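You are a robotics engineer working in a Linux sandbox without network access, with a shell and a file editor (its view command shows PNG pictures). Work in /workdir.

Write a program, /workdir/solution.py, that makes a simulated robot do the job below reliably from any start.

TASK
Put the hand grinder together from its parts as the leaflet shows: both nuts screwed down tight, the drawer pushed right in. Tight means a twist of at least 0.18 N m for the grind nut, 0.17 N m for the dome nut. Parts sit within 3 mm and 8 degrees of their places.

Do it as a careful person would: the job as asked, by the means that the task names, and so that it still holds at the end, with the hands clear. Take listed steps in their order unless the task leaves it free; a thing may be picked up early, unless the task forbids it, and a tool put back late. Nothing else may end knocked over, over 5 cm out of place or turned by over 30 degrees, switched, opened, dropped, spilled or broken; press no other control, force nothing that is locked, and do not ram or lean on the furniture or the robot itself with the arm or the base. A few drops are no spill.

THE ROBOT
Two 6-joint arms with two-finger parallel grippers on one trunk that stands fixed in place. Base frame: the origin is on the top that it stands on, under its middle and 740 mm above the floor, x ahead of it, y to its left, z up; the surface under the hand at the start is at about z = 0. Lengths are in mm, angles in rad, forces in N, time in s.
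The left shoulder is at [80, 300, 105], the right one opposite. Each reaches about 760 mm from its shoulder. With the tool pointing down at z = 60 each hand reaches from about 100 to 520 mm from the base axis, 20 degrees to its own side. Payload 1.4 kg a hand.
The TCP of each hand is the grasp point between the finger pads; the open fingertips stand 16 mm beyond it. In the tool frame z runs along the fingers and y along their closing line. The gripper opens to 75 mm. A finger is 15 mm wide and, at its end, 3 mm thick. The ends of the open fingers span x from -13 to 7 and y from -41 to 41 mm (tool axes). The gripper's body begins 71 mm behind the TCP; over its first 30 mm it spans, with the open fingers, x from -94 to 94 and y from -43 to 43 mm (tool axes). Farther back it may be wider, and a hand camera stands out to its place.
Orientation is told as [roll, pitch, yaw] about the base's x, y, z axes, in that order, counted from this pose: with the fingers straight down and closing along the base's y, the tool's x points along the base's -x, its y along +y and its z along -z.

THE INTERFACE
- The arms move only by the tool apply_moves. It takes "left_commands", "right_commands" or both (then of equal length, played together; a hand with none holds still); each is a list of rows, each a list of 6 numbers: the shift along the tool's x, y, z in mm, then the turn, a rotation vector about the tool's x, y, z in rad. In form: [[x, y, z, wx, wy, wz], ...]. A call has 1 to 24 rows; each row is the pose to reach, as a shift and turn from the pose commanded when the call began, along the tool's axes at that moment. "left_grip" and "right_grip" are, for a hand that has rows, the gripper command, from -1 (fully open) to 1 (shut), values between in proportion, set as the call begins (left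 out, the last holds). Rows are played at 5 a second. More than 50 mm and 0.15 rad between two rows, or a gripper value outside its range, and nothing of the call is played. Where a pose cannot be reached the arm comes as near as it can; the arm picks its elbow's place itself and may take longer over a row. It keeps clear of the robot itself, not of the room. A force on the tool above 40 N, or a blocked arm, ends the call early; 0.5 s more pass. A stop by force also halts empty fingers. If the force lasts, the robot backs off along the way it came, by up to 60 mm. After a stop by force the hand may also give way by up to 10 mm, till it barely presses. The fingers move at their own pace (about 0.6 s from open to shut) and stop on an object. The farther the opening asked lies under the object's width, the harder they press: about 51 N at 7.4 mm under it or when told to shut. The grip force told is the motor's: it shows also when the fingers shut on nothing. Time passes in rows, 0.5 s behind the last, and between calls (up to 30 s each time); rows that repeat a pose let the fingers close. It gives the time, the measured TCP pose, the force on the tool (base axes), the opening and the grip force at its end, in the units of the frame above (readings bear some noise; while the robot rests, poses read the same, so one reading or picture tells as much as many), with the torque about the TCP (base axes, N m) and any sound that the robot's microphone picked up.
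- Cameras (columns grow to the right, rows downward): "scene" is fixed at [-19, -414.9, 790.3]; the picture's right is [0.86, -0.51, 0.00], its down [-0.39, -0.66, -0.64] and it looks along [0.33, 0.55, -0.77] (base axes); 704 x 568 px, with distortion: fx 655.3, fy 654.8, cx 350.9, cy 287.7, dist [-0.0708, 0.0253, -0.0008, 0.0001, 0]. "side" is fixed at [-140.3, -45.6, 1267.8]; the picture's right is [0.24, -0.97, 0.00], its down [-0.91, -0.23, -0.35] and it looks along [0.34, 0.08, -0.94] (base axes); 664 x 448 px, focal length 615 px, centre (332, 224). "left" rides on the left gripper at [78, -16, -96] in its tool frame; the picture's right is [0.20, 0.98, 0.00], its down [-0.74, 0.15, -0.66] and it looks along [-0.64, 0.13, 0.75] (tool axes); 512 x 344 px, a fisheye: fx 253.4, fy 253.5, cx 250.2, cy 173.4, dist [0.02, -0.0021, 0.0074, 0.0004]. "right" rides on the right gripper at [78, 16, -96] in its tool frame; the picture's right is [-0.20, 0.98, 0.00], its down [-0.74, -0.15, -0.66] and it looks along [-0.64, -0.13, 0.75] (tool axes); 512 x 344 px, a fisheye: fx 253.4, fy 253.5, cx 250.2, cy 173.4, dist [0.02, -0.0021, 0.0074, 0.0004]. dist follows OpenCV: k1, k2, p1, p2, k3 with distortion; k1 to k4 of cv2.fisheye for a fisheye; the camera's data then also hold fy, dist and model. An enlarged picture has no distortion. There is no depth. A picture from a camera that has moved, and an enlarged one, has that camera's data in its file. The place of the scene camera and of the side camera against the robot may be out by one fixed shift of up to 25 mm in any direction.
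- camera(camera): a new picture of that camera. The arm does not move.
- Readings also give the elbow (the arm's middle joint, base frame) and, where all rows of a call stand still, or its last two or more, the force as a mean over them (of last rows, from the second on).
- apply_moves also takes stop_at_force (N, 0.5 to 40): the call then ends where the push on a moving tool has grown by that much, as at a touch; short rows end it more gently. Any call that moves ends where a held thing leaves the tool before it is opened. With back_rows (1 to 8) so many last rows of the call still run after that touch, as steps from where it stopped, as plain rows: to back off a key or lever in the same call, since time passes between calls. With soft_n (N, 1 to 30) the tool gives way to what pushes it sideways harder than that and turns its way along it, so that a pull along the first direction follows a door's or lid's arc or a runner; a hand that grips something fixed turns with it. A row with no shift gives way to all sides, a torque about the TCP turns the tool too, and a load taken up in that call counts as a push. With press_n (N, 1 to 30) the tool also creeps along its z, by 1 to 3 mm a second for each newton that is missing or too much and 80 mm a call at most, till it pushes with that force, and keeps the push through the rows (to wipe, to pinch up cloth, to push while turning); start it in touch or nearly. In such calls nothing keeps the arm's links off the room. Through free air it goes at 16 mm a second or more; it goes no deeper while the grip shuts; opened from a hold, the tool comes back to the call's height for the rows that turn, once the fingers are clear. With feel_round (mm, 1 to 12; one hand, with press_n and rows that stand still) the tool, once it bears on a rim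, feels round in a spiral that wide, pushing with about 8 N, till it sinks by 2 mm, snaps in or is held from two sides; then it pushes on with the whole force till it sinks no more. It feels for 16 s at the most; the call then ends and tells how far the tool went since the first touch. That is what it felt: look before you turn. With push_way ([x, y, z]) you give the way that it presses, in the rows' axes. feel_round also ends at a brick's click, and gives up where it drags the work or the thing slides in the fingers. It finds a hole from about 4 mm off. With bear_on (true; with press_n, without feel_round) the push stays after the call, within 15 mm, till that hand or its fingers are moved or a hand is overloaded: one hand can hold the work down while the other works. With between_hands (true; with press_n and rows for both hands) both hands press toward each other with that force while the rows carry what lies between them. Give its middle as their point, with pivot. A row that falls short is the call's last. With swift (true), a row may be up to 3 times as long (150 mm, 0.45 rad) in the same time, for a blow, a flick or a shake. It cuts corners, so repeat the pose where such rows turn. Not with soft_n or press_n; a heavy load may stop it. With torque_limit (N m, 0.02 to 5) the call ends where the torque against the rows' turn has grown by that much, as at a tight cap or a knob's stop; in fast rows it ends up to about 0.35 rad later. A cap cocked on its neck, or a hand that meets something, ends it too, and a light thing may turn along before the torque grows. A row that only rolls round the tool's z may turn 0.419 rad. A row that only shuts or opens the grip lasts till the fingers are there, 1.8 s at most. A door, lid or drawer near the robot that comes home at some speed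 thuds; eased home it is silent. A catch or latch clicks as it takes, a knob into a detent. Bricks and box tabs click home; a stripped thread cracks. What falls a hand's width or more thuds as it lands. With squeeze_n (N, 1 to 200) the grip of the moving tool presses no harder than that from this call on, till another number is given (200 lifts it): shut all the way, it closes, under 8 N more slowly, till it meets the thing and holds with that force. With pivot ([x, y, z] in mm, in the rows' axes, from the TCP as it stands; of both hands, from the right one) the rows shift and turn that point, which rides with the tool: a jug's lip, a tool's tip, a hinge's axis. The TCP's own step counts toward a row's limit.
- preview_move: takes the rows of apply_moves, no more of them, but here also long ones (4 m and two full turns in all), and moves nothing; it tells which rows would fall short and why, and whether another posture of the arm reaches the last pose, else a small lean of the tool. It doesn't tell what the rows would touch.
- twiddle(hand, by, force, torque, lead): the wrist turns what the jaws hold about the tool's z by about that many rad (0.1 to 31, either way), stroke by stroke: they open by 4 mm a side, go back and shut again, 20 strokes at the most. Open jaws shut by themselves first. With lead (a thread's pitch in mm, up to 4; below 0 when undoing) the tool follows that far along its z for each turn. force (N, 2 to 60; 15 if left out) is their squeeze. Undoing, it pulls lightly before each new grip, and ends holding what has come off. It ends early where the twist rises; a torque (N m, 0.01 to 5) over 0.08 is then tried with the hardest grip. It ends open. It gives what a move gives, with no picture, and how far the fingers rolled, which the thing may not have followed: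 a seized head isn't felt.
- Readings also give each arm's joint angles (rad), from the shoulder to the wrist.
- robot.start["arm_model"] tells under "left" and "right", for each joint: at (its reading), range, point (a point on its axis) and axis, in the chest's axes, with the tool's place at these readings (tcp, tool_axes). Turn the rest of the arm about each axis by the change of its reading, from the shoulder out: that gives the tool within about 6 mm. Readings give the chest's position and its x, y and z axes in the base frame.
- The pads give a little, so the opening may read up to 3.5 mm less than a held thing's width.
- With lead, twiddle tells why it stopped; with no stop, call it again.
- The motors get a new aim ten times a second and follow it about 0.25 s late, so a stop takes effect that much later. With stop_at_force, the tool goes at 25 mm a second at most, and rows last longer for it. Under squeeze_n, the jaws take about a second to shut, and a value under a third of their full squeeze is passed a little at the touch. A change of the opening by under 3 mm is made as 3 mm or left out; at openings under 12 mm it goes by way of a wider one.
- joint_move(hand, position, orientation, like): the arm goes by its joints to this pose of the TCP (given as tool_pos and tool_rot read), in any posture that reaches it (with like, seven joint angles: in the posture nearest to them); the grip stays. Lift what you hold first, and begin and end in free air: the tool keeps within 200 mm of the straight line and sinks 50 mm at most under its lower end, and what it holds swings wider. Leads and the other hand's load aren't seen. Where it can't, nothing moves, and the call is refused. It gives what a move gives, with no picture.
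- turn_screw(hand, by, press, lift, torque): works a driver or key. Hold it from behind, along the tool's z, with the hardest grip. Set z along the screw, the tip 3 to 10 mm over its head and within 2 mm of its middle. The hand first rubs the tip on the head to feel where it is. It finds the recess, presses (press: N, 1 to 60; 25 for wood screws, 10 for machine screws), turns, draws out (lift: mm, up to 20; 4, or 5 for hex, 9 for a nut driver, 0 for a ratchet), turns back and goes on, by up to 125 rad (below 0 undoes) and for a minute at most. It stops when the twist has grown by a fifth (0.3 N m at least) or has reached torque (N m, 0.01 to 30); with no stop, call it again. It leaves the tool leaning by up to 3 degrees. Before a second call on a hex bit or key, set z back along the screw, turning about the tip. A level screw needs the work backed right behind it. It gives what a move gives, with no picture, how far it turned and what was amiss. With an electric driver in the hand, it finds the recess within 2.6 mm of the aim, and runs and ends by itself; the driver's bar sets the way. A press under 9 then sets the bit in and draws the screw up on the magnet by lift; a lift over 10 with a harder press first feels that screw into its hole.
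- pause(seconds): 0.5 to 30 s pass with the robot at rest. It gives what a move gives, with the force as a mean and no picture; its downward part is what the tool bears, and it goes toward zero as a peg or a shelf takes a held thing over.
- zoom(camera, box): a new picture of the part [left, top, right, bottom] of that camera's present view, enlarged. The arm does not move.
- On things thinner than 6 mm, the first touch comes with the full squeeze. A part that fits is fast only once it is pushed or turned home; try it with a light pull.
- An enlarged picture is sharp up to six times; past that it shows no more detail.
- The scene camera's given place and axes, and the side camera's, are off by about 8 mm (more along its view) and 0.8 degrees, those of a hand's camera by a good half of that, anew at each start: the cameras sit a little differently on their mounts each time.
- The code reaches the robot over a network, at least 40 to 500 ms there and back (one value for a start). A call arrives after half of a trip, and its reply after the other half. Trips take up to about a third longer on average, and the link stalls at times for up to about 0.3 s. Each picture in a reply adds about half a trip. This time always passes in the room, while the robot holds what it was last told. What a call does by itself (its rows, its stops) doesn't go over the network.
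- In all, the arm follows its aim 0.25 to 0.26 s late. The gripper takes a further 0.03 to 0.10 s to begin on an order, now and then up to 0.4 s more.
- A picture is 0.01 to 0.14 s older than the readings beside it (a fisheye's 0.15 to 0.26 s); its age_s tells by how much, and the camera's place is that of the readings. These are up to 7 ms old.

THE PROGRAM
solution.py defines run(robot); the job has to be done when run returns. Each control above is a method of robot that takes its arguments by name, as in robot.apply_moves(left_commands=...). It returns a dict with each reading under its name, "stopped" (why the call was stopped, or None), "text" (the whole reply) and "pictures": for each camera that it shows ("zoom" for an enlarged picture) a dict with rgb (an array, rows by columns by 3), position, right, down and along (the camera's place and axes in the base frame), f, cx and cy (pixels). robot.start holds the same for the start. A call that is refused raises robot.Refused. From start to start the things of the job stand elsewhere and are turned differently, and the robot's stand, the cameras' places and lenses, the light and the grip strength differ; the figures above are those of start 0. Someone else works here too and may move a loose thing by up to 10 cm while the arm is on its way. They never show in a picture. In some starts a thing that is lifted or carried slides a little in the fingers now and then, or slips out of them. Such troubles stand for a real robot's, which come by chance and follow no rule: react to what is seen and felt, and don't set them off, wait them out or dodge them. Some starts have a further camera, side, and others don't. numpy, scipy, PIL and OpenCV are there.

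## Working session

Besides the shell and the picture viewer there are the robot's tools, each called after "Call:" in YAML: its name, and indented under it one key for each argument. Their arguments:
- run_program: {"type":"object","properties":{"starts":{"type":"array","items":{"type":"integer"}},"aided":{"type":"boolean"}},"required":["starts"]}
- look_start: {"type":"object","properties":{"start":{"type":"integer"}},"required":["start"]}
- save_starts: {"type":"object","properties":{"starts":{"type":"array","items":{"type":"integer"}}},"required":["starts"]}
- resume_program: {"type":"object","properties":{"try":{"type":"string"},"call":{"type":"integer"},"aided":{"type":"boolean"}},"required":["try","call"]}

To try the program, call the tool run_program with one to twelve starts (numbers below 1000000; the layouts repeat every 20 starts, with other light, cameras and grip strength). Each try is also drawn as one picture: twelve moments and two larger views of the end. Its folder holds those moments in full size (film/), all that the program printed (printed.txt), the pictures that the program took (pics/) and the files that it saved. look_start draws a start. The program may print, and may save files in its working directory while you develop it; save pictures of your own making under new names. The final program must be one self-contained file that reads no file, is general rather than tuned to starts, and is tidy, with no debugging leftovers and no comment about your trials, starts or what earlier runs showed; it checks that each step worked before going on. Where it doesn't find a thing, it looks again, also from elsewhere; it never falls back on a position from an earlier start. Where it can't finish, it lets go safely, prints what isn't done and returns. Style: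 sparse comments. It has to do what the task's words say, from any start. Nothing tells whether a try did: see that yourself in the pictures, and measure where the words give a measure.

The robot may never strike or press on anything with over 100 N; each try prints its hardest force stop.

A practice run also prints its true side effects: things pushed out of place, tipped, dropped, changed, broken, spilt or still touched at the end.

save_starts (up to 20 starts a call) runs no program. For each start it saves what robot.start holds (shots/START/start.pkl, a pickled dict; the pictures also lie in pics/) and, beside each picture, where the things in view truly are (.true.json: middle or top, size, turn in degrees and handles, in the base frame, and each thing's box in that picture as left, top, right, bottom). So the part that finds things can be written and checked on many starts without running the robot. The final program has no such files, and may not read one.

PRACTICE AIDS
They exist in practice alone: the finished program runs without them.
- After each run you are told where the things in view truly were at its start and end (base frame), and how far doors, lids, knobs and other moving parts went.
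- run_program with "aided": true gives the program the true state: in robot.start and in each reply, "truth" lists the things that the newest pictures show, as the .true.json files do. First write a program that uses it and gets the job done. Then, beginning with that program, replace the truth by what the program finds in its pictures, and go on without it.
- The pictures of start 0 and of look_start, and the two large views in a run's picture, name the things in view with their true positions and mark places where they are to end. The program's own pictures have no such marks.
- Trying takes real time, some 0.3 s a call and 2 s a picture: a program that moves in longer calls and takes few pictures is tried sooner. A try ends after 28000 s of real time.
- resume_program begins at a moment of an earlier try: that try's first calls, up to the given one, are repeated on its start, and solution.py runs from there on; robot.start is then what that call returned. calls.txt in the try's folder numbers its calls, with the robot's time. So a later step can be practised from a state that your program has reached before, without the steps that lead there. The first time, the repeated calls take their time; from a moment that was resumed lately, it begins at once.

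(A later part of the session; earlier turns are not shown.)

```bash
cd /workdir; wc -l src/*; cat src/job.py
```

```text
      0 src/__pycache__
    204 src/arms.py
    138 src/core.py
    530 src/job.py
    241 src/planner.py
    183 src/shapes.py
    304 src/survey.py
    163 src/vision.py
    286 src/world.py
   2049 total
from planner import *

# ---------------------------------------------------------------- the job

PITCH = 1.25
DRIVEN = ("grind nut", "dome nut", "drawer")
LEADS = {"hopper": 2 * DEG, "crank": 2 * DEG}  # a nut drags the part under it round a little
DROOP = {"crank": 7, "drawer": 2}
PECKS = np.array([(0, 0), (0, 0), (1, 0), (-1, 0), (2, 0), (-2, 0), (0, 0), (0, 1), (0, -1), (1, 1), (-1, -1), (1, -1), (-1, 1)])


class Job:
    def __init__(self, robot):
        self.world = World(robot)
        self.arms = [Arm(self.world, hand) for hand in SIDES]
        self.survey, self.planner = Survey(self.world, self.arms), Planner(self.world, self.arms)
        self.crank_clamped_at = np.inf
        self.snags = Trouble, robot.Refused, ValueError, LookupError, ArithmeticError

    def other(self, arm):
        return self.arms[arm is self.arms[0]]

    def cameras(self, arm):
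        return [self.other(arm).hand, arm.hand, *sorted(self.world.lenses.keys() - SIDES.keys())]

    def find(self, *names):
        """Search for what is not known. A part that has fallen may also have landed on its way in."""
        world, lost = self.world, [name for name in names if name not in self.world.anchors]
        if not self.survey.search("body"):
            raise Trouble("the body was not found")
        for name in lost:
            if name not in world.anchors and world.holders.get(name):
                self.survey.park(0)
                world.put(name, self.place(name, FITS[name].mouth), spreads(1, 1), "body")
                if self.look_at_seat(self.arms[0], name, 0) < .54:
                    world.forget(name)
            if not self.survey.search(name):
                raise Trouble(f"the {name} was not found")
            out, aside, _, turn = self.misfit(name)
            if 0 < out < FITS[name].mouth and aside < 16 and abs(turn) < .3:
                world.put(name, world.pose(name), spreads(1.5, 3), "body")

    def way(self, name):
        return self.world.pose("body")[:3, :3] @ FITS[name].way

    def place(self, name, out=0, turn=0):
        """A part's pose so far out from its seat."""
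        return self.world.pose("body") @ shift(FITS[name].seat + FITS[name].way * out) @ spin(Z, turn)

    def misfit(self, name):
        """How far a part is out along its way, how far beside that way, and its tilt and turn against the body."""
        T, way = inv(self.place(name)) @ self.world.pose(name), FITS[name].way
        turn = 0 if name in TINTS else wrap(heading(T[:3, 0]), np.pi * (1 if name == "hopper" else 2))
        return T[:3, 3] @ way, norm(np.cross(T[:3, 3], way)), slant(T[:3, 2]), turn

    def check_body(self, arm):
        """Make sure where the body is. False if it had to be searched for."""
        world = self.world
        world.loosen("body", spreads(1.5, 1) * LEVEL)
        for camera in self.cameras(arm):
            if world.look(camera, "body", least=.48) > .48:
                say("body", camera, world.scores())
                return True
        say("body lost", world.scores())
        self.survey.find_body_again()
        return False

    def check_held(self, arm, name):
        if arm.load != name or arm.width < 5:
            self.world.forget(name)
            raise Trouble(f"the {name} is not in the hand")

    def look_in_hand(self, arm, name):
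        """Measure how the part sits in the fingers, however far it has slid."""
        world, shape = self.world, self.world.shapes[name]
        self.check_held(arm, name)
        world.loosen(name, spreads(.7, 3))
        world.let_swivel(name, DROOP.get(name, 0))
        for camera in (arm.hand, self.other(arm).hand):
            picture = world.picture(camera, world.middle(name), shape.radius + 12) or world.picture(camera)
            score = world.measure(camera, picture, name)
            say("in hand", camera, world.scores(), apply(inv(arm.pose), world.middle(name)), slant(world.pose(name)[:3, 2]) / DEG)
            for spread in (spreads(2, 5), spreads(4, 12)):
                if score < FOUND:
                    world.loosen(name, spread)
                    score = world.measure(camera, picture, name)
            if score > FOUND:
                break

    def take(self, name):
        world = self.world
        arm, grip, width = self.planner.choose_grip(name)
        planned = world.pose(name) @ grip
        self.planner.failures.append((arm.hand, planned))
        self.other(arm).park()
        arm.travel(shift(HOVER) @ planned, min(width + SPARE, 75))
        if world.holders[name] != "body":
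            if not self.survey.inspect(name, arm.hand):
                self.planner.failures.pop()
                raise Trouble(f"the {name} is not where it was")
            change = step_between(planned, world.pose(name) @ grip)
            if norm(change[:3]) > 12 or norm(change[3:]) > 8 * DEG:
                self.planner.failures.pop()
                return None
            if not arm.glide(shift(14 * Z) @ world.pose(name) @ grip, hold=1):
                raise Trouble(f"the hand met something above the {name}")
            world.loosen(name, spreads(.5, 1))
            if world.look(arm.hand, name, least=.35) < .3:
                say("low look", world.scores())
                raise Trouble(f"the {name} does not show between the fingers")
            say("low look", world.scores(), step_between(planned, world.pose(name) @ grip))
        goal = world.pose(name) @ grip
        if not arm.glide(shift(2 * Z) @ goal, pace=8, hold=1):
            raise Trouble(f"the hand met something at the {name}")
        arm.settle(goal, (1.5, 1.5, .8))
        say("at grip", step_between(goal, arm.pose))
        arm.grip(0, 6, squeeze_n=25)
        say("width", arm.width)
        if not width - 5 < arm.width < width + 2:
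            world.loosen(name, spreads(4, 6))
            raise Trouble(f"the {name} was not gripped")
        # the pads centre the part and turn it flat against them
        T = world.pose(name) @ grip
        closing, pad = arm.pose[:3, 1], apply(T, PADS)
        T = nudge(T, pad, np.r_[closing * (closing @ (arm.pose[:3, 3] - pad)), np.cross(T[:3, 1], closing)])
        away = self.way(name) * (FITS[name].clear - self.misfit(name)[0]) + 2 * Z if world.holders[name] else HOVER
        world.put(name, T @ inv(grip), spreads(.8, 2), arm.hand)
        arm.move(away, hold=1)
        self.check_held(arm, name)
        self.planner.failures.pop()
        return arm

    def let_go(self, arm, name, holder, away):
        T = self.world.pose(name)
        arm.grip(min(arm.width + 14, 75), 4)
        self.world.put(name, T, spreads(3, 5), holder)
        arm.move(away, pace=20)

    def put_down(self, arm, name):
        world, rest = self.world, self.planner.choose_rest(arm)
        arm.travel(shift(HOVER) @ rest @ inv(world.pose(name)) @ arm.pose)
        self.look_in_hand(arm, name)
        goal = shift(Z * (world.drop(name, rest) - world.drop(name, world.pose(name)))) @ arm.pose
        arm.glide(shift(3 * Z) @ goal, pace=10, hold=1)
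        arm.settle(goal, (4, 4, 1))
        self.let_go(arm, name, None, HOVER)
        self.survey.inspect(name, arm.hand)

    def sight(self, arm, name):
        """Measure a held part against the shaft's top or the drawer's opening, till their offset is sure."""
        world, shape = self.world, self.world.shapes[name]
        for k, camera in enumerate(self.cameras(arm)):
            own = camera == arm.hand
            target, reach = ((0, -52, 32), 60) if name == "drawer" else (Z * (SHAFT_TOP - 12), 22) if own else (Z * (SHAFT_TOP - 35), 60)
            focus, middle = apply(world.pose("body"), target), world.middle(name)
            picture = world.picture(camera, (focus + middle) / 2, norm(focus - middle) / 2 + max(shape.radius, reach * .8) + 6)
            if not own:
                world.measure_fingers(camera, picture, arm.hand)
            world.measure(camera, picture, "body", focus, reach)
            if world.measure(camera, picture, name) < FOUND and own:
                self.look_in_hand(arm, name)
            say("sight", camera, world.scores(), apply(inv(self.place(name)), world.pose(name)[:3, 3]), world.uncertainty(name, "body"))
            if k and world.uncertainty(name, "body") < .7:
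                break

    def mount(self, arm, name, turn):
        world, fit = self.world, FITS[name]
        turn += LEADS.get(name, 0)

        def tool(out, aside=(0, 0)):
            across = unit(np.cross(self.way(name), arm.pose[:3, 1]))
            offset = np.c_[across, np.cross(self.way(name), across)] @ aside + 1.5 * Z * (name == "drawer")
            return shift(offset) @ self.place(name, out, turn) @ inv(world.pose(name)) @ arm.pose

        if not self.check_body(arm):
            return
        self.planner.failures.append((arm.hand, tool(fit.release)))
        arm.travel(tool(fit.clear))
        self.check_held(arm, name)
        if not self.check_body(arm):
            return
        world.loosen(name, spreads(.7, 2))
        world.let_swivel(name, DROOP.get(name, 0))
        self.sight(arm, name)
        arm.glide(tool(fit.clear), pace=8)
        for k, aside in enumerate(PECKS * (.8 if name == "dome nut" else 2.1)):
            arm.glide(tool(fit.mouth + 5, aside), pace=12, hold=1)
            arm.settle(tool(fit.mouth + 5, aside))
            if k in (0, 1, 6):
                world.loosen(name, spreads(1, 2.5) if k else spreads(.3, .5))
                world.let_swivel(name, DROOP.get(name, 0) / (1 if k else 3))
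                world.loosen("body", spreads(.7, .3) * LEVEL * (k > 0))
                self.sight(arm, name)
                arm.settle(tool(fit.mouth + 4, aside))
            depth = max(fit.mouth - 9, fit.release)
            arm.move(self.way(name) * (depth - 2 - self.misfit(name)[0]), pace=3, hold=1)
            if self.misfit(name)[0] > (fit.mouth + depth) / 2 - .7:
                arm.move(-4 * self.way(name), pace=2, hold=1)  # the joints' friction alone may have held it back
            self.check_held(arm, name)
            say("peck", aside, depth, np.array(self.misfit(name)))
            if self.misfit(name)[0] < (fit.mouth + depth) / 2:
                break
        else:
            arm.glide(tool(fit.clear))
            raise Trouble(f"the {name} does not go on")
        self.planner.failures.pop()
        if depth > fit.release:
            arm.glide(tool(fit.release, aside), pace=7, hold=1)
        if self.misfit(name)[0] > fit.release + 1:
            arm.move(-3 * self.way(name), pace=2, hold=1)
        say("lowered", np.array(self.misfit(name)))
        self.check_held(arm, name)
        self.let_go(arm, name, "body", HOVER + 30 * self.way(name) if name == "drawer" else Z * (fit.clear - fit.release))
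        if self.look_at_seat(arm, name, fit.release * (name in DRIVEN)) < FOUND and not name.endswith("burr"):
            world.forget(name)

    def look_at_seat(self, arm, name, lowest=None):
        """Measure a part on its way in, between where it was last known and where it may have sunk to. Gives how well it shows."""
        world, (last, _, _, turn) = self.world, self.misfit(name)
        outs = [last] if lowest is None else np.linspace(lowest, last, int(abs(last - lowest) / 6 + 1.7))
        focus, pictures = apply(self.place(name, np.mean(outs), turn), world.shapes[name].middle), []
        round_shaft = np.r_[np.cross(Z, focus - world.pose("body")[:3, 3]), Z] * .1 * (name in LEADS)
        for camera in self.cameras(arm):
            picture = world.picture(camera, focus, 75)
            if world.measure(camera, picture, "body", focus, 70) > FOUND:
                pictures.append((camera, picture))

        def scores(out, order, least):
            world.put(name, self.place(name, out, turn), spreads(1.5 + 2 * np.abs(self.way(name)), 4), "body")
            world.loosen_along(name, round_shaft)
            return [world.measure(*pictures[i], name, least=least) for i in order]

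        trials = np.array([scores(out, range(len(pictures)), np.inf) for out in outs])
        best = norm(trials).argmax()
        shown = [score for score in scores(outs[best], np.argsort(-trials[best]), FOUND) if score][:2]
        say("seat", name, [camera[:2] for camera, _ in pictures], world.scores(), np.array(self.misfit(name)) / [1, 1, DEG, DEG], world.uncertainty(name, "body"))
        return np.mean(shown) if shown and self.misfit(name)[0] > -4 else 0

    def is_on(self, name):
        if self.world.holders[name] != "body":
            return False
        out, aside, tilt, turn = self.misfit(name)
        if name in DRIVEN:
            return out < FITS[name].release + (15 if name == "drawer" else 2.5) and aside < 5
        return out < 2.5 and aside < 3 and tilt < (10 if name == "crank" else 6) * DEG and abs(turn - LEADS.get(name, 0)) < 5 * DEG

    def recover(self):
        """Get the hands up and clear; a part that is still held stays held."""
        for arm in self.arms:
            if arm.load and arm.width < 5:
                self.world.forget(arm.load)
            with contextlib.suppress(*self.snags):
                if not arm.load and self.world.reply[arm.hand + "_grip_force"] > 3:
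                    arm.grip(min(arm.width + 14, 75))
                arm.rise()

    def retry(self, step, *details, tries=10):
        """Repeat a step till it reports that it is done."""
        for _ in range(tries):
            try:
                if step(*details):
                    return
            except self.snags as trouble:
                print("Trying again:", trouble)
                isinstance(trouble, Trouble) or __import__("traceback").print_exc(file=__import__("sys").stdout)  # dev
                self.recover()
        raise Trouble("it did not work in several tries")

    def fetch(self, name):
        """The arm that has the part, taking it if need be; None if the grip has to be chosen anew."""
        try:
            arm = next((arm for arm in self.arms if arm.load == name), None) or self.take(name)
        finally:
            for each in self.arms:
                each.daring = 0
        if arm:
            self.look_in_hand(arm, name)
        return arm

    def make_room(self):
        """Move away what the crank would put out of reach."""
        self.find(*AFTER_CRANK)
        for name in AFTER_CRANK:
            if self.world.holders[name] or not self.planner.stays_within_reach(name):
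                arm = self.fetch(name)
                if not arm:
                    return False
                self.put_down(arm, name)
        return True

    def fit(self, name):
        world = self.world
        self.find(name)
        if self.is_on(name):
            return True
        if name in ("ring burr", "lock ring") and world.pose(name)[2, 2] < 0 and not world.holders[name]:
            world.put(name, turned_over(world.shapes[name], world.pose(name)), spreads(3, 5))
        arm = self.fetch(name)
        if arm:
            turn = self.planner.choose_approach(arm)
            if turn is None:
                self.put_down(arm, name)
            else:
                self.mount(arm, name, turn)
        return name in world.anchors and self.is_on(name)

    def reach_arc(self, name, point, tilts, width, solids):
        """Bring an open hand round a thing on the shaft, ready for the longest turn."""
        arm, tilt, yaws = self.planner.widest_arc(point(), tilts, (width, width + 14), solids)
        if arm is None:
            raise Trouble(f"there is no room to turn the {name}")
        say("arc", arm.hand, tilt, yaws[[0, -1]])
        self.other(arm).park()
        middle = yaws[len(yaws) // 2]
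        above = Z * (self.world.pose("body")[2, 3] + SHAFT_TOP + 40 - point()[2])
        arm.travel(pinch(point() + above, middle, max(tilt, .6)), width + 24)
        if not self.check_body(arm):
            raise Trouble("the body is not where it was")
        self.world.look(arm.hand, "body")
        arm.glide(pinch(point() + above, middle, max(tilt, .6)))
        arm.glide(pinch(point() + 4 * Z, middle, tilt), hold=1)
        return arm, tilt, yaws

    def screw(self, name, short=0):
        """Run a nut down stroke by stroke, and tighten it unless it is to stop short of its seat."""
        world, width = self.world, FITS[name].width
        if not self.fit(name):
            return False
        out, height = self.misfit(name)[0], FITS[name].contacts[0][2] + (name == "dome nut")

        def point():
            return self.place(name, max(out, 0) + height)[:3, 3]

        def arc(yaws):
            return world.joints_for(arm.hand, shift(lead) @ pinch(point(), yaws, tilt))

        arm, tilt, yaws = self.reach_arc(name, point, (.55, .7), width, self.planner.surroundings(name))
        at, lead, firm, tight = len(yaws) // 2, np.zeros(3), out < .5, 0
        for stroke in range(45):
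            if stroke % 6 == 0:
                world.loosen(name, spreads([.1, .1, 1], .3))
                picture = world.picture(arm.hand, world.middle(name), 55)
                world.measure(arm.hand, picture, "body", world.middle(name), 45)
                for part in ("hopper", "lock ring", name):
                    if world.holders.get(part) == "body":
                        world.measure(arm.hand, picture, part)
                say("height", world.scores(), out, self.misfit(name)[0])
                out = self.misfit(name)[0]
            arm.follow(arc(yaws[at::-1]), wait=3, hold=1, swing=.14, opening=width + 14)
            goal = pinch(point(), yaws[0], tilt)
            arm.settle(goal, (2.5, 2.5, 1.5))
            lead = np.clip(arm.aim()[:3, 3] - goal[:3, 3], -3, 3)
            arm.grip(0, 4, squeeze_n=50 if firm else 25)
            gripped, before = arm.width, arm.pose
            if not width - 6 < gripped < width + 1.5:
                at = 0
                break
            if firm:
                free = arm.follow(arc(yaws[:9]), swing=.035, torque_limit=.26)
            else:
                free = arm.follow(arc(yaws), swing=.13, torque_limit=.15)
            turned = -step_between(before, arm.pose)[5]
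            at = int(np.clip(round(turned / .1), 0, len(yaws) - 1))
            say("stroke", stroke, firm, free, out, "turned", turned, "w", gripped, arm.width)
            sunk = min(turned / (2 * np.pi) * PITCH, max(out, 0))
            world.anchors[name] = shift(-Z * sunk) @ world.anchors[name]
            out -= sunk
            tight = (tight + 1) * (firm and not free)
            if tight == 2 or (short and out < short):
                break
            firm = not free or (out < .3 and not firm)
        arm.follow(arc(np.linspace(yaws[at], yaws[len(yaws) // 2], 12)), wait=3, opening=width + 14)
        arm.move(Z * (SHAFT_TOP + 40 - FITS[name].seat[2] - height))
        if self.look_at_seat(arm, name) < FOUND and gripped < 12:
            world.forget(name)
            return False
        return self.misfit(name)[0] < 2 and (tight == 2 or short > 0)

    def crank_turn(self):
        self.survey.park(0)
        if self.look_at_seat(self.arms[0], "crank") < FOUND and not self.check_body(self.arms[0]):
            raise Trouble("the body is not where it was")
        return self.misfit("crank")[3]

    def line_up_crank(self):
        """The loose crank creeps round as the nut is run down; take it back by its knob."""
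        world, turn = self.world, self.crank_turn()
        if abs(turn - LEADS["crank"]) < 2.5 * DEG:
            return True
        cost, arm, grip = self.planner.choose_crank_grip()
        if cost == np.inf:
            return abs(turn) < 8 * DEG
        arm.travel(shift(HOVER) @ world.pose("crank") @ grip, 42)
        if self.check_body(arm):
            world.look(arm.hand, "crank")
            goal = world.pose("crank") @ grip
            arm.glide(goal, hold=1)
            arm.settle(goal, (1.5, 1.5, 1.5))
            arm.grip(0, 6, squeeze_n=15)
            say("crank knob", arm.hand, cost, arm.width, step_between(goal, arm.pose))
            if arm.width > 15:
                back = twist(np.r_[0 * Z, Z * (LEADS["crank"] - self.misfit("crank")[3])], world.pose("body")[:3, 3])
                arm.glide(back @ arm.aim(), pace=3, hold=1)
                arm.settle(back @ goal, (1, 1, 2), 3)
                world.put("crank", back @ world.pose("crank"), spreads(1, 2), "body")
            arm.grip(42)
            arm.move(HOVER)
        return False

    def check_crank(self):
        """If the crank has been pushed round, it may have taken the dome nut with it."""
        turn = self.crank_turn()
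        if abs(turn) < 6.5 * DEG and turn < self.crank_clamped_at + 2.5 * DEG:
            self.crank_clamped_at = turn
            return True
        self.retry(self.line_up_crank)
        self.retry(self.screw, "dome nut")
        self.crank_clamped_at = np.inf
        return False

    def push_drawer(self):
        """Take the drawer by its knob, so that it does not droop and jam, and slide it home."""
        world = self.world
        if not self.fit("drawer"):
            return False
        cost, arm, tool = self.planner.choose_drawer_grip(world.pose("body"), self.planner.surroundings("drawer"))
        if cost == np.inf:
            raise Trouble("the drawer's knob is out of reach")

        def at_knob():
            return shift(apply(world.pose("drawer"), KNOB) - apply(self.place("drawer"), KNOB)) @ self.place("drawer") @ tool

        def left_to_go():
            return -apply(inv(self.place("drawer")) @ arm.pose @ inv(tool), KNOB)[1] + KNOB[1]

        self.other(arm).park()
        arm.travel(shift(HOVER) @ at_knob(), 38)
        if not self.check_body(arm):
            return False
        world.look(arm.hand, "drawer")
        arm.glide(at_knob(), hold=1)
        arm.settle(at_knob(), (1.5, 1.5, 1.5))
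        arm.grip(0, 6, squeeze_n=20)
        say("knob", arm.hand, cost, arm.width, left_to_go())
        inward, out = world.pose("body")[:3, 1], self.misfit("drawer")[0]
        if 12 < arm.width < 20:
            for mark in np.linspace(out, 2, int(out / 16) + 2):
                arm.move(inward * max(left_to_go() - mark, 0), pace=4, hold=1)
                arm.settle(shift(Z) @ self.place("drawer", mark) @ tool, (3, 3, 1.2), 3)
                say("slid", mark, left_to_go(), step_between(self.place("drawer", mark) @ tool, arm.pose), world.reply[arm.hand + "_ft_force"])
                if left_to_go() > mark + 8:
                    break
            else:
                arm.follow(arm.bearing(self.place("drawer") @ tool[None], 6 * inward), pace=4, hold=2)
                say("pushed", step_between(self.place("drawer") @ tool, arm.pose), world.reply[arm.hand + "_ft_force"])
            world.put("drawer", self.place("drawer", max(left_to_go(), 0)), spreads(2, 3), "body")
            arm.follow(arm.bearing(arm.pose[None], 1.5 * inward), pace=6)
        arm.grip(44)
        arm.move(HOVER / 2 - 35 * inward)
        arm.move(HOVER / 2, opening=75)
        return self.look_at_seat(arm, "drawer") > FOUND and self.misfit("drawer")[0] < 1.7

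    def turn_body(self):
        """Take the weight off the body's feet by its shaft, and turn it till its opening can be reached."""
        world = self.world
        self.find()
        angle = self.planner.choose_turn()
        if angle == 0:
            return True

        def point():
            return apply(world.pose("body"), Z * (SHAFT_TOP - 52))

        arm, tilt, yaws = self.reach_arc("body", point, (.33,), 20, self.planner.surroundings())
        sweep = min(abs(angle), np.ptp(yaws)) * np.sign(angle)
        arc = pinch(point(), yaws[len(yaws) // 2] + np.linspace(-sweep, sweep, 21) / 2, tilt)
        arm.follow(world.joints_for(arm.hand, arc[10::-1]), hold=1)
        arm.settle(arc[0], (1.5, 1.5, 3))
        arm.grip(0, 6, squeeze_n=200)
        say("shaft", arm.width, sweep, step_between(arc[0], arm.pose))
        if arm.width > 5:
            for force in (10, 14, 16, 18):
                arm.follow(arm.bearing(arc[:1], force * Z), pace=6, hold=1)
                say("lifted", force, arm.width, step_between(arc[0], arm.pose), world.reply[arm.hand + "_ft_force"])
                if arm.pose[2, 3] > arc[0, 2, 3] + 10:
                    break
            arm.follow(arm.bearing(arc, force * Z), swing=.07, hold=1)
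            say("swung", arm.width, step_between(arc[-1], arm.pose), world.reply[arm.hand + "_ft_force"], world.reply[arm.hand + "_wrist_torque"])
            arm.follow(arm.bearing(arc[-1:], 0 * Z), pace=4, hold=1)
        arm.grip(75)
        arm.glide(pinch(point() + 92 * Z, yaws[len(yaws) // 2], .6))
        expected = world.pose("body") @ spin(Z, sweep)  # dev
        self.survey.find_body_again()
        say("turned", angle, step_between(expected, world.pose("body")), world.pose("body")[:3, 3])
        return False

    def steps(self):
        yield "the body turned to where it can be worked on", self.turn_body
        for name in FITS:
            if name == "drawer":
                yield "the crank checked", self.check_crank
            if name == "crank":
                yield "room made for the crank", self.make_room
            yield f"the {name} fitted", self.fit, name
            if name == "dome nut":
                yield "the dome nut run down", self.screw, name, 1.1
                yield "the crank lined up", self.line_up_crank
            if name.endswith("nut"):
                yield f"the {name} tightened", self.screw, name
        yield "the drawer pushed in", self.push_drawer
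        yield "the crank checked again", self.check_crank

    def run(self):
        steps = list(self.steps())
        try:
            self.retry(self.survey.begin, tries=3)
            while steps:
                self.retry(*steps[0][1:])
                print("Done:", steps.pop(0)[0], flush=True)
        except self.snags as trouble:
            print(f"Stopped, as {trouble}. Not done:", "; ".join(step[0] for step in steps))
        for arm in self.arms:
            with contextlib.suppress(*self.snags):
                if arm.load:
                    self.put_down(arm, arm.load)
        self.survey.park(0)


def run(robot):
    Job(robot).run()wc: src/__pycache__: Is a directory
```

```bash
cd /workdir; cat src/core.py src/shapes.py
```

```text
import collections
import contextlib
import copy
import itertools
import cv2
import numpy as np
from scipy.spatial.transform import Rotation

# ---------------------------------------------------------------- geometry

X, Y, Z = np.eye(3)
SAME = np.eye(4)
DOWN = np.diag([-1., 1, -1, 1])


def first(pair):
    return pair[0]


def norm(v):
    return np.linalg.norm(v, axis=-1)


def unit(v):
    return v / (norm(v)[..., None] + 1e-12)


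def wrap(angle, period=2 * np.pi):
    return (angle + period / 2) % period - period / 2


def shift(v):
    v = np.asarray(v, float)
    T = np.tile(SAME, v.shape[:-1] + (1, 1))
    T[..., :3, 3] = v
    return T


def spin(axis, angle):
    angle = np.asarray(angle, float)[..., None, None]
    K = np.zeros((4, 4))
    K[:3, :3] = np.cross(np.eye(3), axis)
    return SAME + np.sin(angle) * K + (1 - np.cos(angle)) * (K @ K)


def inv(T):
    back = np.tile(SAME, T.shape[:-2] + (1, 1))
    back[..., :3, :3] = np.swapaxes(T[..., :3, :3], -1, -2)
    back[..., :3, 3:] = -back[..., :3, :3] @ T[..., :3, 3:]
    return back


def apply(T, points):
    """Points through one pose, or an (n, 3) array of them through a stack of poses."""
    origin = T[:3, 3] if T.ndim == 2 else T[..., None, :3, 3]
    return np.asarray(points, float) @ np.swapaxes(T[..., :3, :3], -1, -2) + origin


def nudge(T, centre, step):
    """Move T by step[:3] and turn it about centre by the rotation vector step[3:]."""
    return shift(centre + step[:3]) @ spin(unit(step[3:]), norm(step[3:])) @ shift(-centre) @ T


def step_between(A, B, point=np.zeros(3)):
    """The nudge that takes A to B, about a point given in their own frame."""
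    return np.r_[apply(B, point) - apply(A, point), Rotation.from_matrix(B[:3, :3] @ A[:3, :3].T).as_rotvec()]


def heading(v):
    return np.arctan2(v[..., 1], v[..., 0])


def slant(v):
    return np.arccos(np.clip(v[..., 2], -1, 1))


def pointing(yaw, tilt):
    """A tool whose fingers lean by tilt towards yaw, the camera trailing."""
    return spin(Z, yaw) @ spin(Y, -np.asarray(tilt)) @ DOWN


# ---------------------------------------------------------------- kinematics

SIDES = {"left": 1, "right": -1}
LOWEST = np.array([-2.5, -1.535, .48, -1.535, -1.535, -2.059])
HIGHEST = np.array([2.5, 2.059, 3.054, 1.535, 1.535, 2.059])
AXES = (Z, Y, Y, Y, X, Z)
LINKS = np.array([(20, 0, 105), (0, 0, 264), (-60, 0, 245), (0, 0, 74.06), (0, 0, 0), (44, 0, 166.3)])


def arm_base(hand):
    return np.array([60., 300 * SIDES[hand], 0])


def link_frames(hand, q):
    """The frames at the base, shoulder, elbow, wrist joints and tool."""
    frames = [shift(arm_base(hand) + 0 * q[..., :3])]
    for i, (axis, link) in enumerate(zip(AXES, LINKS)):
        frames.append(frames[-1] @ spin(axis, q[..., i]) @ shift(link))
    return frames


def solve_joints(hand, T):
    """Joint angles for tool poses; nan where out of reach."""
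    wrist = T[..., :3, 3] - T[..., :3, :3] @ LINKS[5] - arm_base(hand)
    swing = heading(wrist)
    M = spin(Z, -swing) @ T
    pitch = np.arctan2(M[..., 0, 2], M[..., 2, 2]) % (2 * np.pi)
    out = norm(wrist[..., :2]) - LINKS[0, 0] - LINKS[3, 2] * np.sin(pitch)
    high = wrist[..., 2] - LINKS[0, 2] - LINKS[3, 2] * np.cos(pitch)
    upper, fore = norm(LINKS[1:3])
    cosine = (out**2 + high**2 - upper**2 - fore**2) / (2 * upper * fore)
    bend = np.arccos(np.where(np.abs(cosine) < .985, cosine, np.nan))
    shoulder = np.arctan2(out, high) - np.arctan2(fore * np.sin(bend), upper + fore * np.cos(bend))
    elbow = bend + np.arctan2(-LINKS[2, 0], LINKS[2, 2])
    lean, roll = np.arcsin(np.clip(-M[..., 1, 2], -1, 1)), np.arctan2(M[..., 1, 0], M[..., 1, 1])
    return np.stack([swing, shoulder, elbow, pitch - shoulder - elbow, lean, roll], -1)


def joint_room(q):
    return np.nan_to_num(np.minimum(q - LOWEST, HIGHEST - q).min(-1), nan=-9)


def read_tool(reply, hand):
    roll, pitch, yaw = reply[hand + "_tool_rot"]
    return shift(reply[hand + "_tool_pos"]) @ spin(Z, yaw) @ spin(Y, pitch) @ spin(X, roll) @ DOWN


def say(*items):
    print(*(np.round(x, 2) if isinstance(x, (float, np.floating, np.ndarray)) else x for x in items), flush=True)


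TRACES = []


def trace(*items):
    for hook in TRACES:
        hook(*items)
from core import *

# ---------------------------------------------------------------- shapes


class Piece:
    """A simple solid: a grid of surface points, an inside test and a hull (frame, half sizes, radius)."""

    touchy = False

    def moved(self, T):
        twin = copy.copy(self)
        twin.back, twin.grid, twin.hull = self.back @ inv(T), apply(T, self.grid), (T @ self.hull[0], self.hull[1])
        return twin


class Turned(Piece):
    """A solid of revolution from its (radius, height) outline."""

    def __init__(self, outline, frame=SAME):
        outline = np.array(outline, float)
        self.back, self.low = inv(frame), outline[:, 1].min() - 1
        cells = np.round((outline - [0, self.low]) * 4).astype(np.int32)
        raster = np.zeros((cells[:, 1].max() + 6, cells[:, 0].max() + 6), np.uint8)
        self.raster = cv2.erode(cv2.fillPoly(raster, [cells], 1), np.ones((3, 3), np.uint8))
        around = np.arange(48) * 2 * np.pi / 48
        r, z = outline.T[:, :, None]
        self.grid = apply(frame, np.dstack([r * np.cos(around), r * np.sin(around), z + 0 * around]))
        self.hull = frame @ shift(Z * (z.max() + z.min()) / 2), np.array([0, 0, np.ptp(z) / 2, r.max()])

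    def holds(self, points):
        p = apply(self.back, points)
        col = np.minimum(norm(p[..., :2]) * 4 + .5, self.raster.shape[1] - 1).astype(int)
        row = np.clip((p[..., 2] - self.low) * 4 + .5, 0, self.raster.shape[0] - 1).astype(int)
        return self.raster[row, col] > 0


class Loft(Piece):
    """A solid through rectangles (x0, x1, y0, y1, z) of rising z."""

    def __init__(self, rows, frame=SAME):
        self.rows, self.back = np.array(rows, float), inv(frame)
        grid = self.rows[:, [[1, 3, 4], [0, 3, 4], [0, 2, 4], [1, 2, 4]]]
        self.grid = apply(frame, np.vstack([0 * grid[:1] + grid[0].mean(0), grid, 0 * grid[:1] + grid[-1].mean(0)]))
        low, high = grid.min((0, 1)), grid.max((0, 1))
        self.hull = frame @ shift((low + high) / 2), np.r_[(high - low) / 2, 0]

    def holds(self, points):
        x, y, z = np.moveaxis(apply(self.back, points), -1, 0)
        levels = self.rows[:, 4]
        x0, x1, y0, y1 = (np.interp(z, levels, side) if np.ptp(side) else side[0] for side in self.rows.T[:4])
        return (x > x0 + .3) & (x < x1 - .3) & (y > y0 + .3) & (y < y1 - .3) & (z > levels[0] + .3) & (z < levels[-1] - .3)


def block(x0, x1, y0, y1, z0, z1, frame=SAME):
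    return Loft([(x0, x1, y0, y1, z0), (x0, x1, y0, y1, z1)], frame)


def tube(bore, radius, z0, z1, inner=.8, outer=.8):
    return Turned([(bore + inner, z0), (radius - outer, z0), (radius, z0 + outer), (radius, z1 - outer),
                   (radius - outer, z1), (bore + inner, z1), (bore, z1 - inner), (bore, z0 + inner)])


def grid_edges(v):
    """Rows of start, end and the normals of the two faces that meet there."""
    beside, above = np.roll(v, -1, 1), np.roll(v, -1, 0)
    normal = unit(np.cross(np.roll(above, -1, 1) - v, above - beside))
    rings = np.dstack([v, beside, normal, np.roll(normal, 1, 0)])
    sides = np.dstack([v, above, normal, np.roll(normal, 1, 1)])
    e = np.vstack([rings.reshape(-1, 12), sides.reshape(-1, 12)])
    bent = np.abs(e[:, 6:9] - e[:, 9:]).max(1) > 1e-4
    return e[bent & (norm(e[:, :3] - e[:, 3:6]) > .05) & (norm(e[:, 6:9]) > .5) & (norm(e[:, 9:]) > .5)]


class Shape:
    def __init__(self, pieces):
        self.pieces = pieces
        edges = np.vstack([grid_edges(piece.grid) for piece in pieces])
        count = np.ceil(norm(edges[:, 3:6] - edges[:, :3]) / 5).astype(int)
        index = np.concatenate([np.arange(n) for n in count])[:, None]
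        edges = np.repeat(edges, count, 0)
        self.span = (edges[:, 3:6] - edges[:, :3]) / np.repeat(count, count)[:, None]
        self.start = edges[:, :3] + index * self.span
        self.faces = edges[:, 6:].reshape(-1, 2, 3)
        self.sharp = self.faces.prod(1).sum(1) < .8
        self.middle = (self.start.min(0) + self.start.max(0)) / 2
        self.radius = norm(self.start - self.middle).max()


def screened(pieces, points, eye):
    """Which points lie behind any of the pieces, seen from the eye."""
    hidden = np.zeros(len(points), bool)
    if not len(points):
        return hidden
    ray, frames, sizes = unit(eye - points), *(np.array(column) for column in zip(*(piece.hull for piece in pieces)))
    half = (sizes[:, :3] + sizes[:, 3:] * [1, 1, 0])[:, None]
    p, d = (points - frames[:, None, :3, 3]) @ frames[:, :3, :3], ray @ frames[:, :3, :3] + 1e-9
    a, b = (-half - p) / d, (half - p) / d
    near, far = np.maximum(np.minimum(a, b).max(2), .6), np.minimum(np.maximum(a, b).min(2), norm(eye - points))
    for k in np.flatnonzero((near < far).any(1)):
        i = np.flatnonzero((near[k] < far[k]) & ~hidden)
        depth = near[k, i, None] + (far - near)[k, i, None] * np.linspace(.01, .99, 20)
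        hidden[i] = pieces[k].holds(points[i, None] + ray[i, None] * depth[..., None]).any(1)
    return hidden


SHAFT_TOP = 166
BOARD = np.array([250, 140, 10])
BODY = [
    block(-63, 63, -56, 63, 3, 14), block(-52, -30.3, -52, 52, 13.9, 50.1), block(30.3, 52, -52, 52, 13.9, 50.1),
    block(-52, 52, 42, 52, 13.9, 50.1), block(-56.7, 56.7, -52, 56.7, 50, 63.5), block(-40, 40, -40, 40, 0, 4),
    Turned([(22.5, 63.4), (29, 63.4), (29, 70.5), (27.8, 71.7), (23.7, 71.7), (22.5, 70.5)]),
    Turned([(0, 60), (3.9, 60), (3.9, SHAFT_TOP - 1), (2.9, SHAFT_TOP), (0, SHAFT_TOP)]),
    *(Turned([(0, 62.5), (3, 62.5), (3, 64.1), (0, 64.6)], shift((x, y, 0))) for x in (-44, 44) for y in (-42.3, 42.3))]
DRAWER_FRONT = block(-36, 36, -7.2, 0, 0, 40.3)
PIECES = {
    "body": BODY,
    "cone burr": [Turned([(5.27, 0), (14.2, 0), (14.4, 10.2), (9.1, 22), (5.27, 22), (4.27, 21), (4.27, 1)])],
    "ring burr": [tube(15.1, 21.75, 0, 20, 1.2, 1.1)],
    "hopper": [
        Turned([(23.7, 0), (28.3, 0), (28.3, 12.1), (32.1, 15.5), (43.6, 37.8), (43.6, 38.2), (40.5, 38.2), (23.7, 15.5)]),
        block(-40, 40, -4.83, 4.83, 32.45, 36.65), tube(5.3, 10, 30.6, 52, .7, .9)],
    "grind nut": [tube(4.27, 14.8, 0, 10, .85, .85)],
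    "lock ring": [tube(4.33, 10, 0, 10)],
    "crank": [
        tube(4.07, 11.4, 0, 11.8, .6), block(9, 91.5, -5.8, 5.8, .57, 3.3),
        Turned([(0, 3), (5, 3), (6.8, 12), (11.56, 21.7), (11.9, 28.5), (10.8, 32.1), (5, 35.5), (0, 36)], shift(X * 84))],
    "dome nut": [Turned([
        (5, 0), (11.1, 0), (11.85, .8), (11.85, 12.3),
        *((11.2 * np.cos(a), 11.7 + 8.3 * np.sin(a)) for a in np.linspace(0, np.pi / 2, 8)), (0, 13), (4.2, 13), (4.2, .8)])],
    "drawer": [
        block(-29.1, -25.6, 0, 88.4, 0, 32.9), block(25.6, 29.1, 0, 88.4, 0, 32.9), block(-29.1, 29.1, 84.9, 88.4, 0, 32.9),
        block(-29.1, 29.1, 0, 88.4, 0, 4), DRAWER_FRONT,
        Turned([(0, 0), (4, 0), (4, 11.8), (8.7, 12.9), (8.7, 19.9), (7.7, 21), (0, 21)], shift((0, -7.2, 21.5)) @ spin(X, np.pi / 2))],
    "board": [block(-BOARD[0], BOARD[0], -BOARD[1], BOARD[1], 0, BOARD[2])],
    "leaflet": [block(-210, 210, 0, 3, 0, 297, spin(X, -.47))],
}
PIECES["crank"][-1].touchy = True  # on the shaft, a brush against its knob turns the crank
PARTS = list(PIECES)[:-2]
TRUNK = Turned([(0, 0), (55, 0), (55, 60), (30, 60), (30, 500), (0, 500)])
TURRET = Turned([(0, 0), (46, 0), (46, 140), (0, 140)])
PADS = np.array([2, 0, 13])
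# a finger's cross-sections: x0, x1, inner and outer face beyond the opening, z
FINGER = np.array([(-62, 7.8, 3.2, 28, -63), (-59.8, 7.6, 3.2, 22.7, -47.3), (-28, 7.3, .8, 7.45, -10.6), (-4.6, 7, 0, 2.8, 16)])


def finger_pieces(width, sections=FINGER):
    return [Loft([(x0, x1, *sorted(side * (width / 2 + np.array(faces))), z) for x0, x1, *faces, z in sections]) for side in (-1, 1)]


def arm_pieces(hand, frames, width):
    tool, aside = frames[6], -16 * SIDES[hand]
    return [piece.moved(tool) for piece in finger_pieces(width)] + [
        block(-94, 15, -60, 60, -101, -70, tool), block(-80, -8, -38, 38, -166, -100, tool),
        block(-38, 38, -45, 45, -74, 38, frames[4]), block(-35, 35, -38, 38, -245, 35, frames[3]),
        block(-35, 100, -45, 45, -290, -200, frames[3]), block(-42, 42, -42, 42, -300, 0, frames[2]),
        TURRET.moved(frames[0]), block(-38, 38, -102, 102, 0, 12, frames[0]),
        block(15, 100, aside - 22, aside + 22, -120, -78, tool)]


def hand_balls(hand, width):
    """Rows of x, y, z, radius that cover the hand, the fingers first."""
    balls = []
    for z, count in ((14.6, 2), (6, 3), (-10, 3), (-29, 3), (-47, 3), (-60, 3)):
        x0, x1, inner, outer = (np.interp(z, FINGER[:, 4], column) for column in FINGER.T[:4])
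        r = (outer - inner) / 2
        balls += [(x, side * (width / 2 + inner + r), z, r) for x in np.linspace(x0 + r, x1 - r, count) for side in (-1, 1)]
    balls += [(x, y, -88, 19) for x in (-77, -52, -27, -2) for y in (-42, -14, 14, 42)]
    balls += [(x, -.2 * x * SIDES[hand], -100, r) for x, r in ((25, 16), (50, 16), (80, 26))]
    return np.array(balls + [(-44, 0, -130, 42), (-44, 0, -166, 42)])


def hull_distance(points, frame, size):
    """Signed distance to a box or upright cylinder: half sizes and radius."""
    d = np.abs((points - frame[:3, 3]) @ frame[:3, :3]) - size[:3]
    flat = norm(np.maximum(d[..., :2], 0)) + np.minimum(d[..., :2].max(-1), 0) - size[3]
    return np.hypot(np.maximum(flat, 0), np.maximum(d[..., 2], 0)) + np.minimum(np.maximum(flat, d[..., 2]), 0)


def rod_distance(points, a, b):
    along = (b - a)[..., None, :]
    p = points - a[..., None, :]
    return norm(p - along * np.clip((p * along).sum(-1) / (along**2).sum(-1), 0, 1)[..., None])
```

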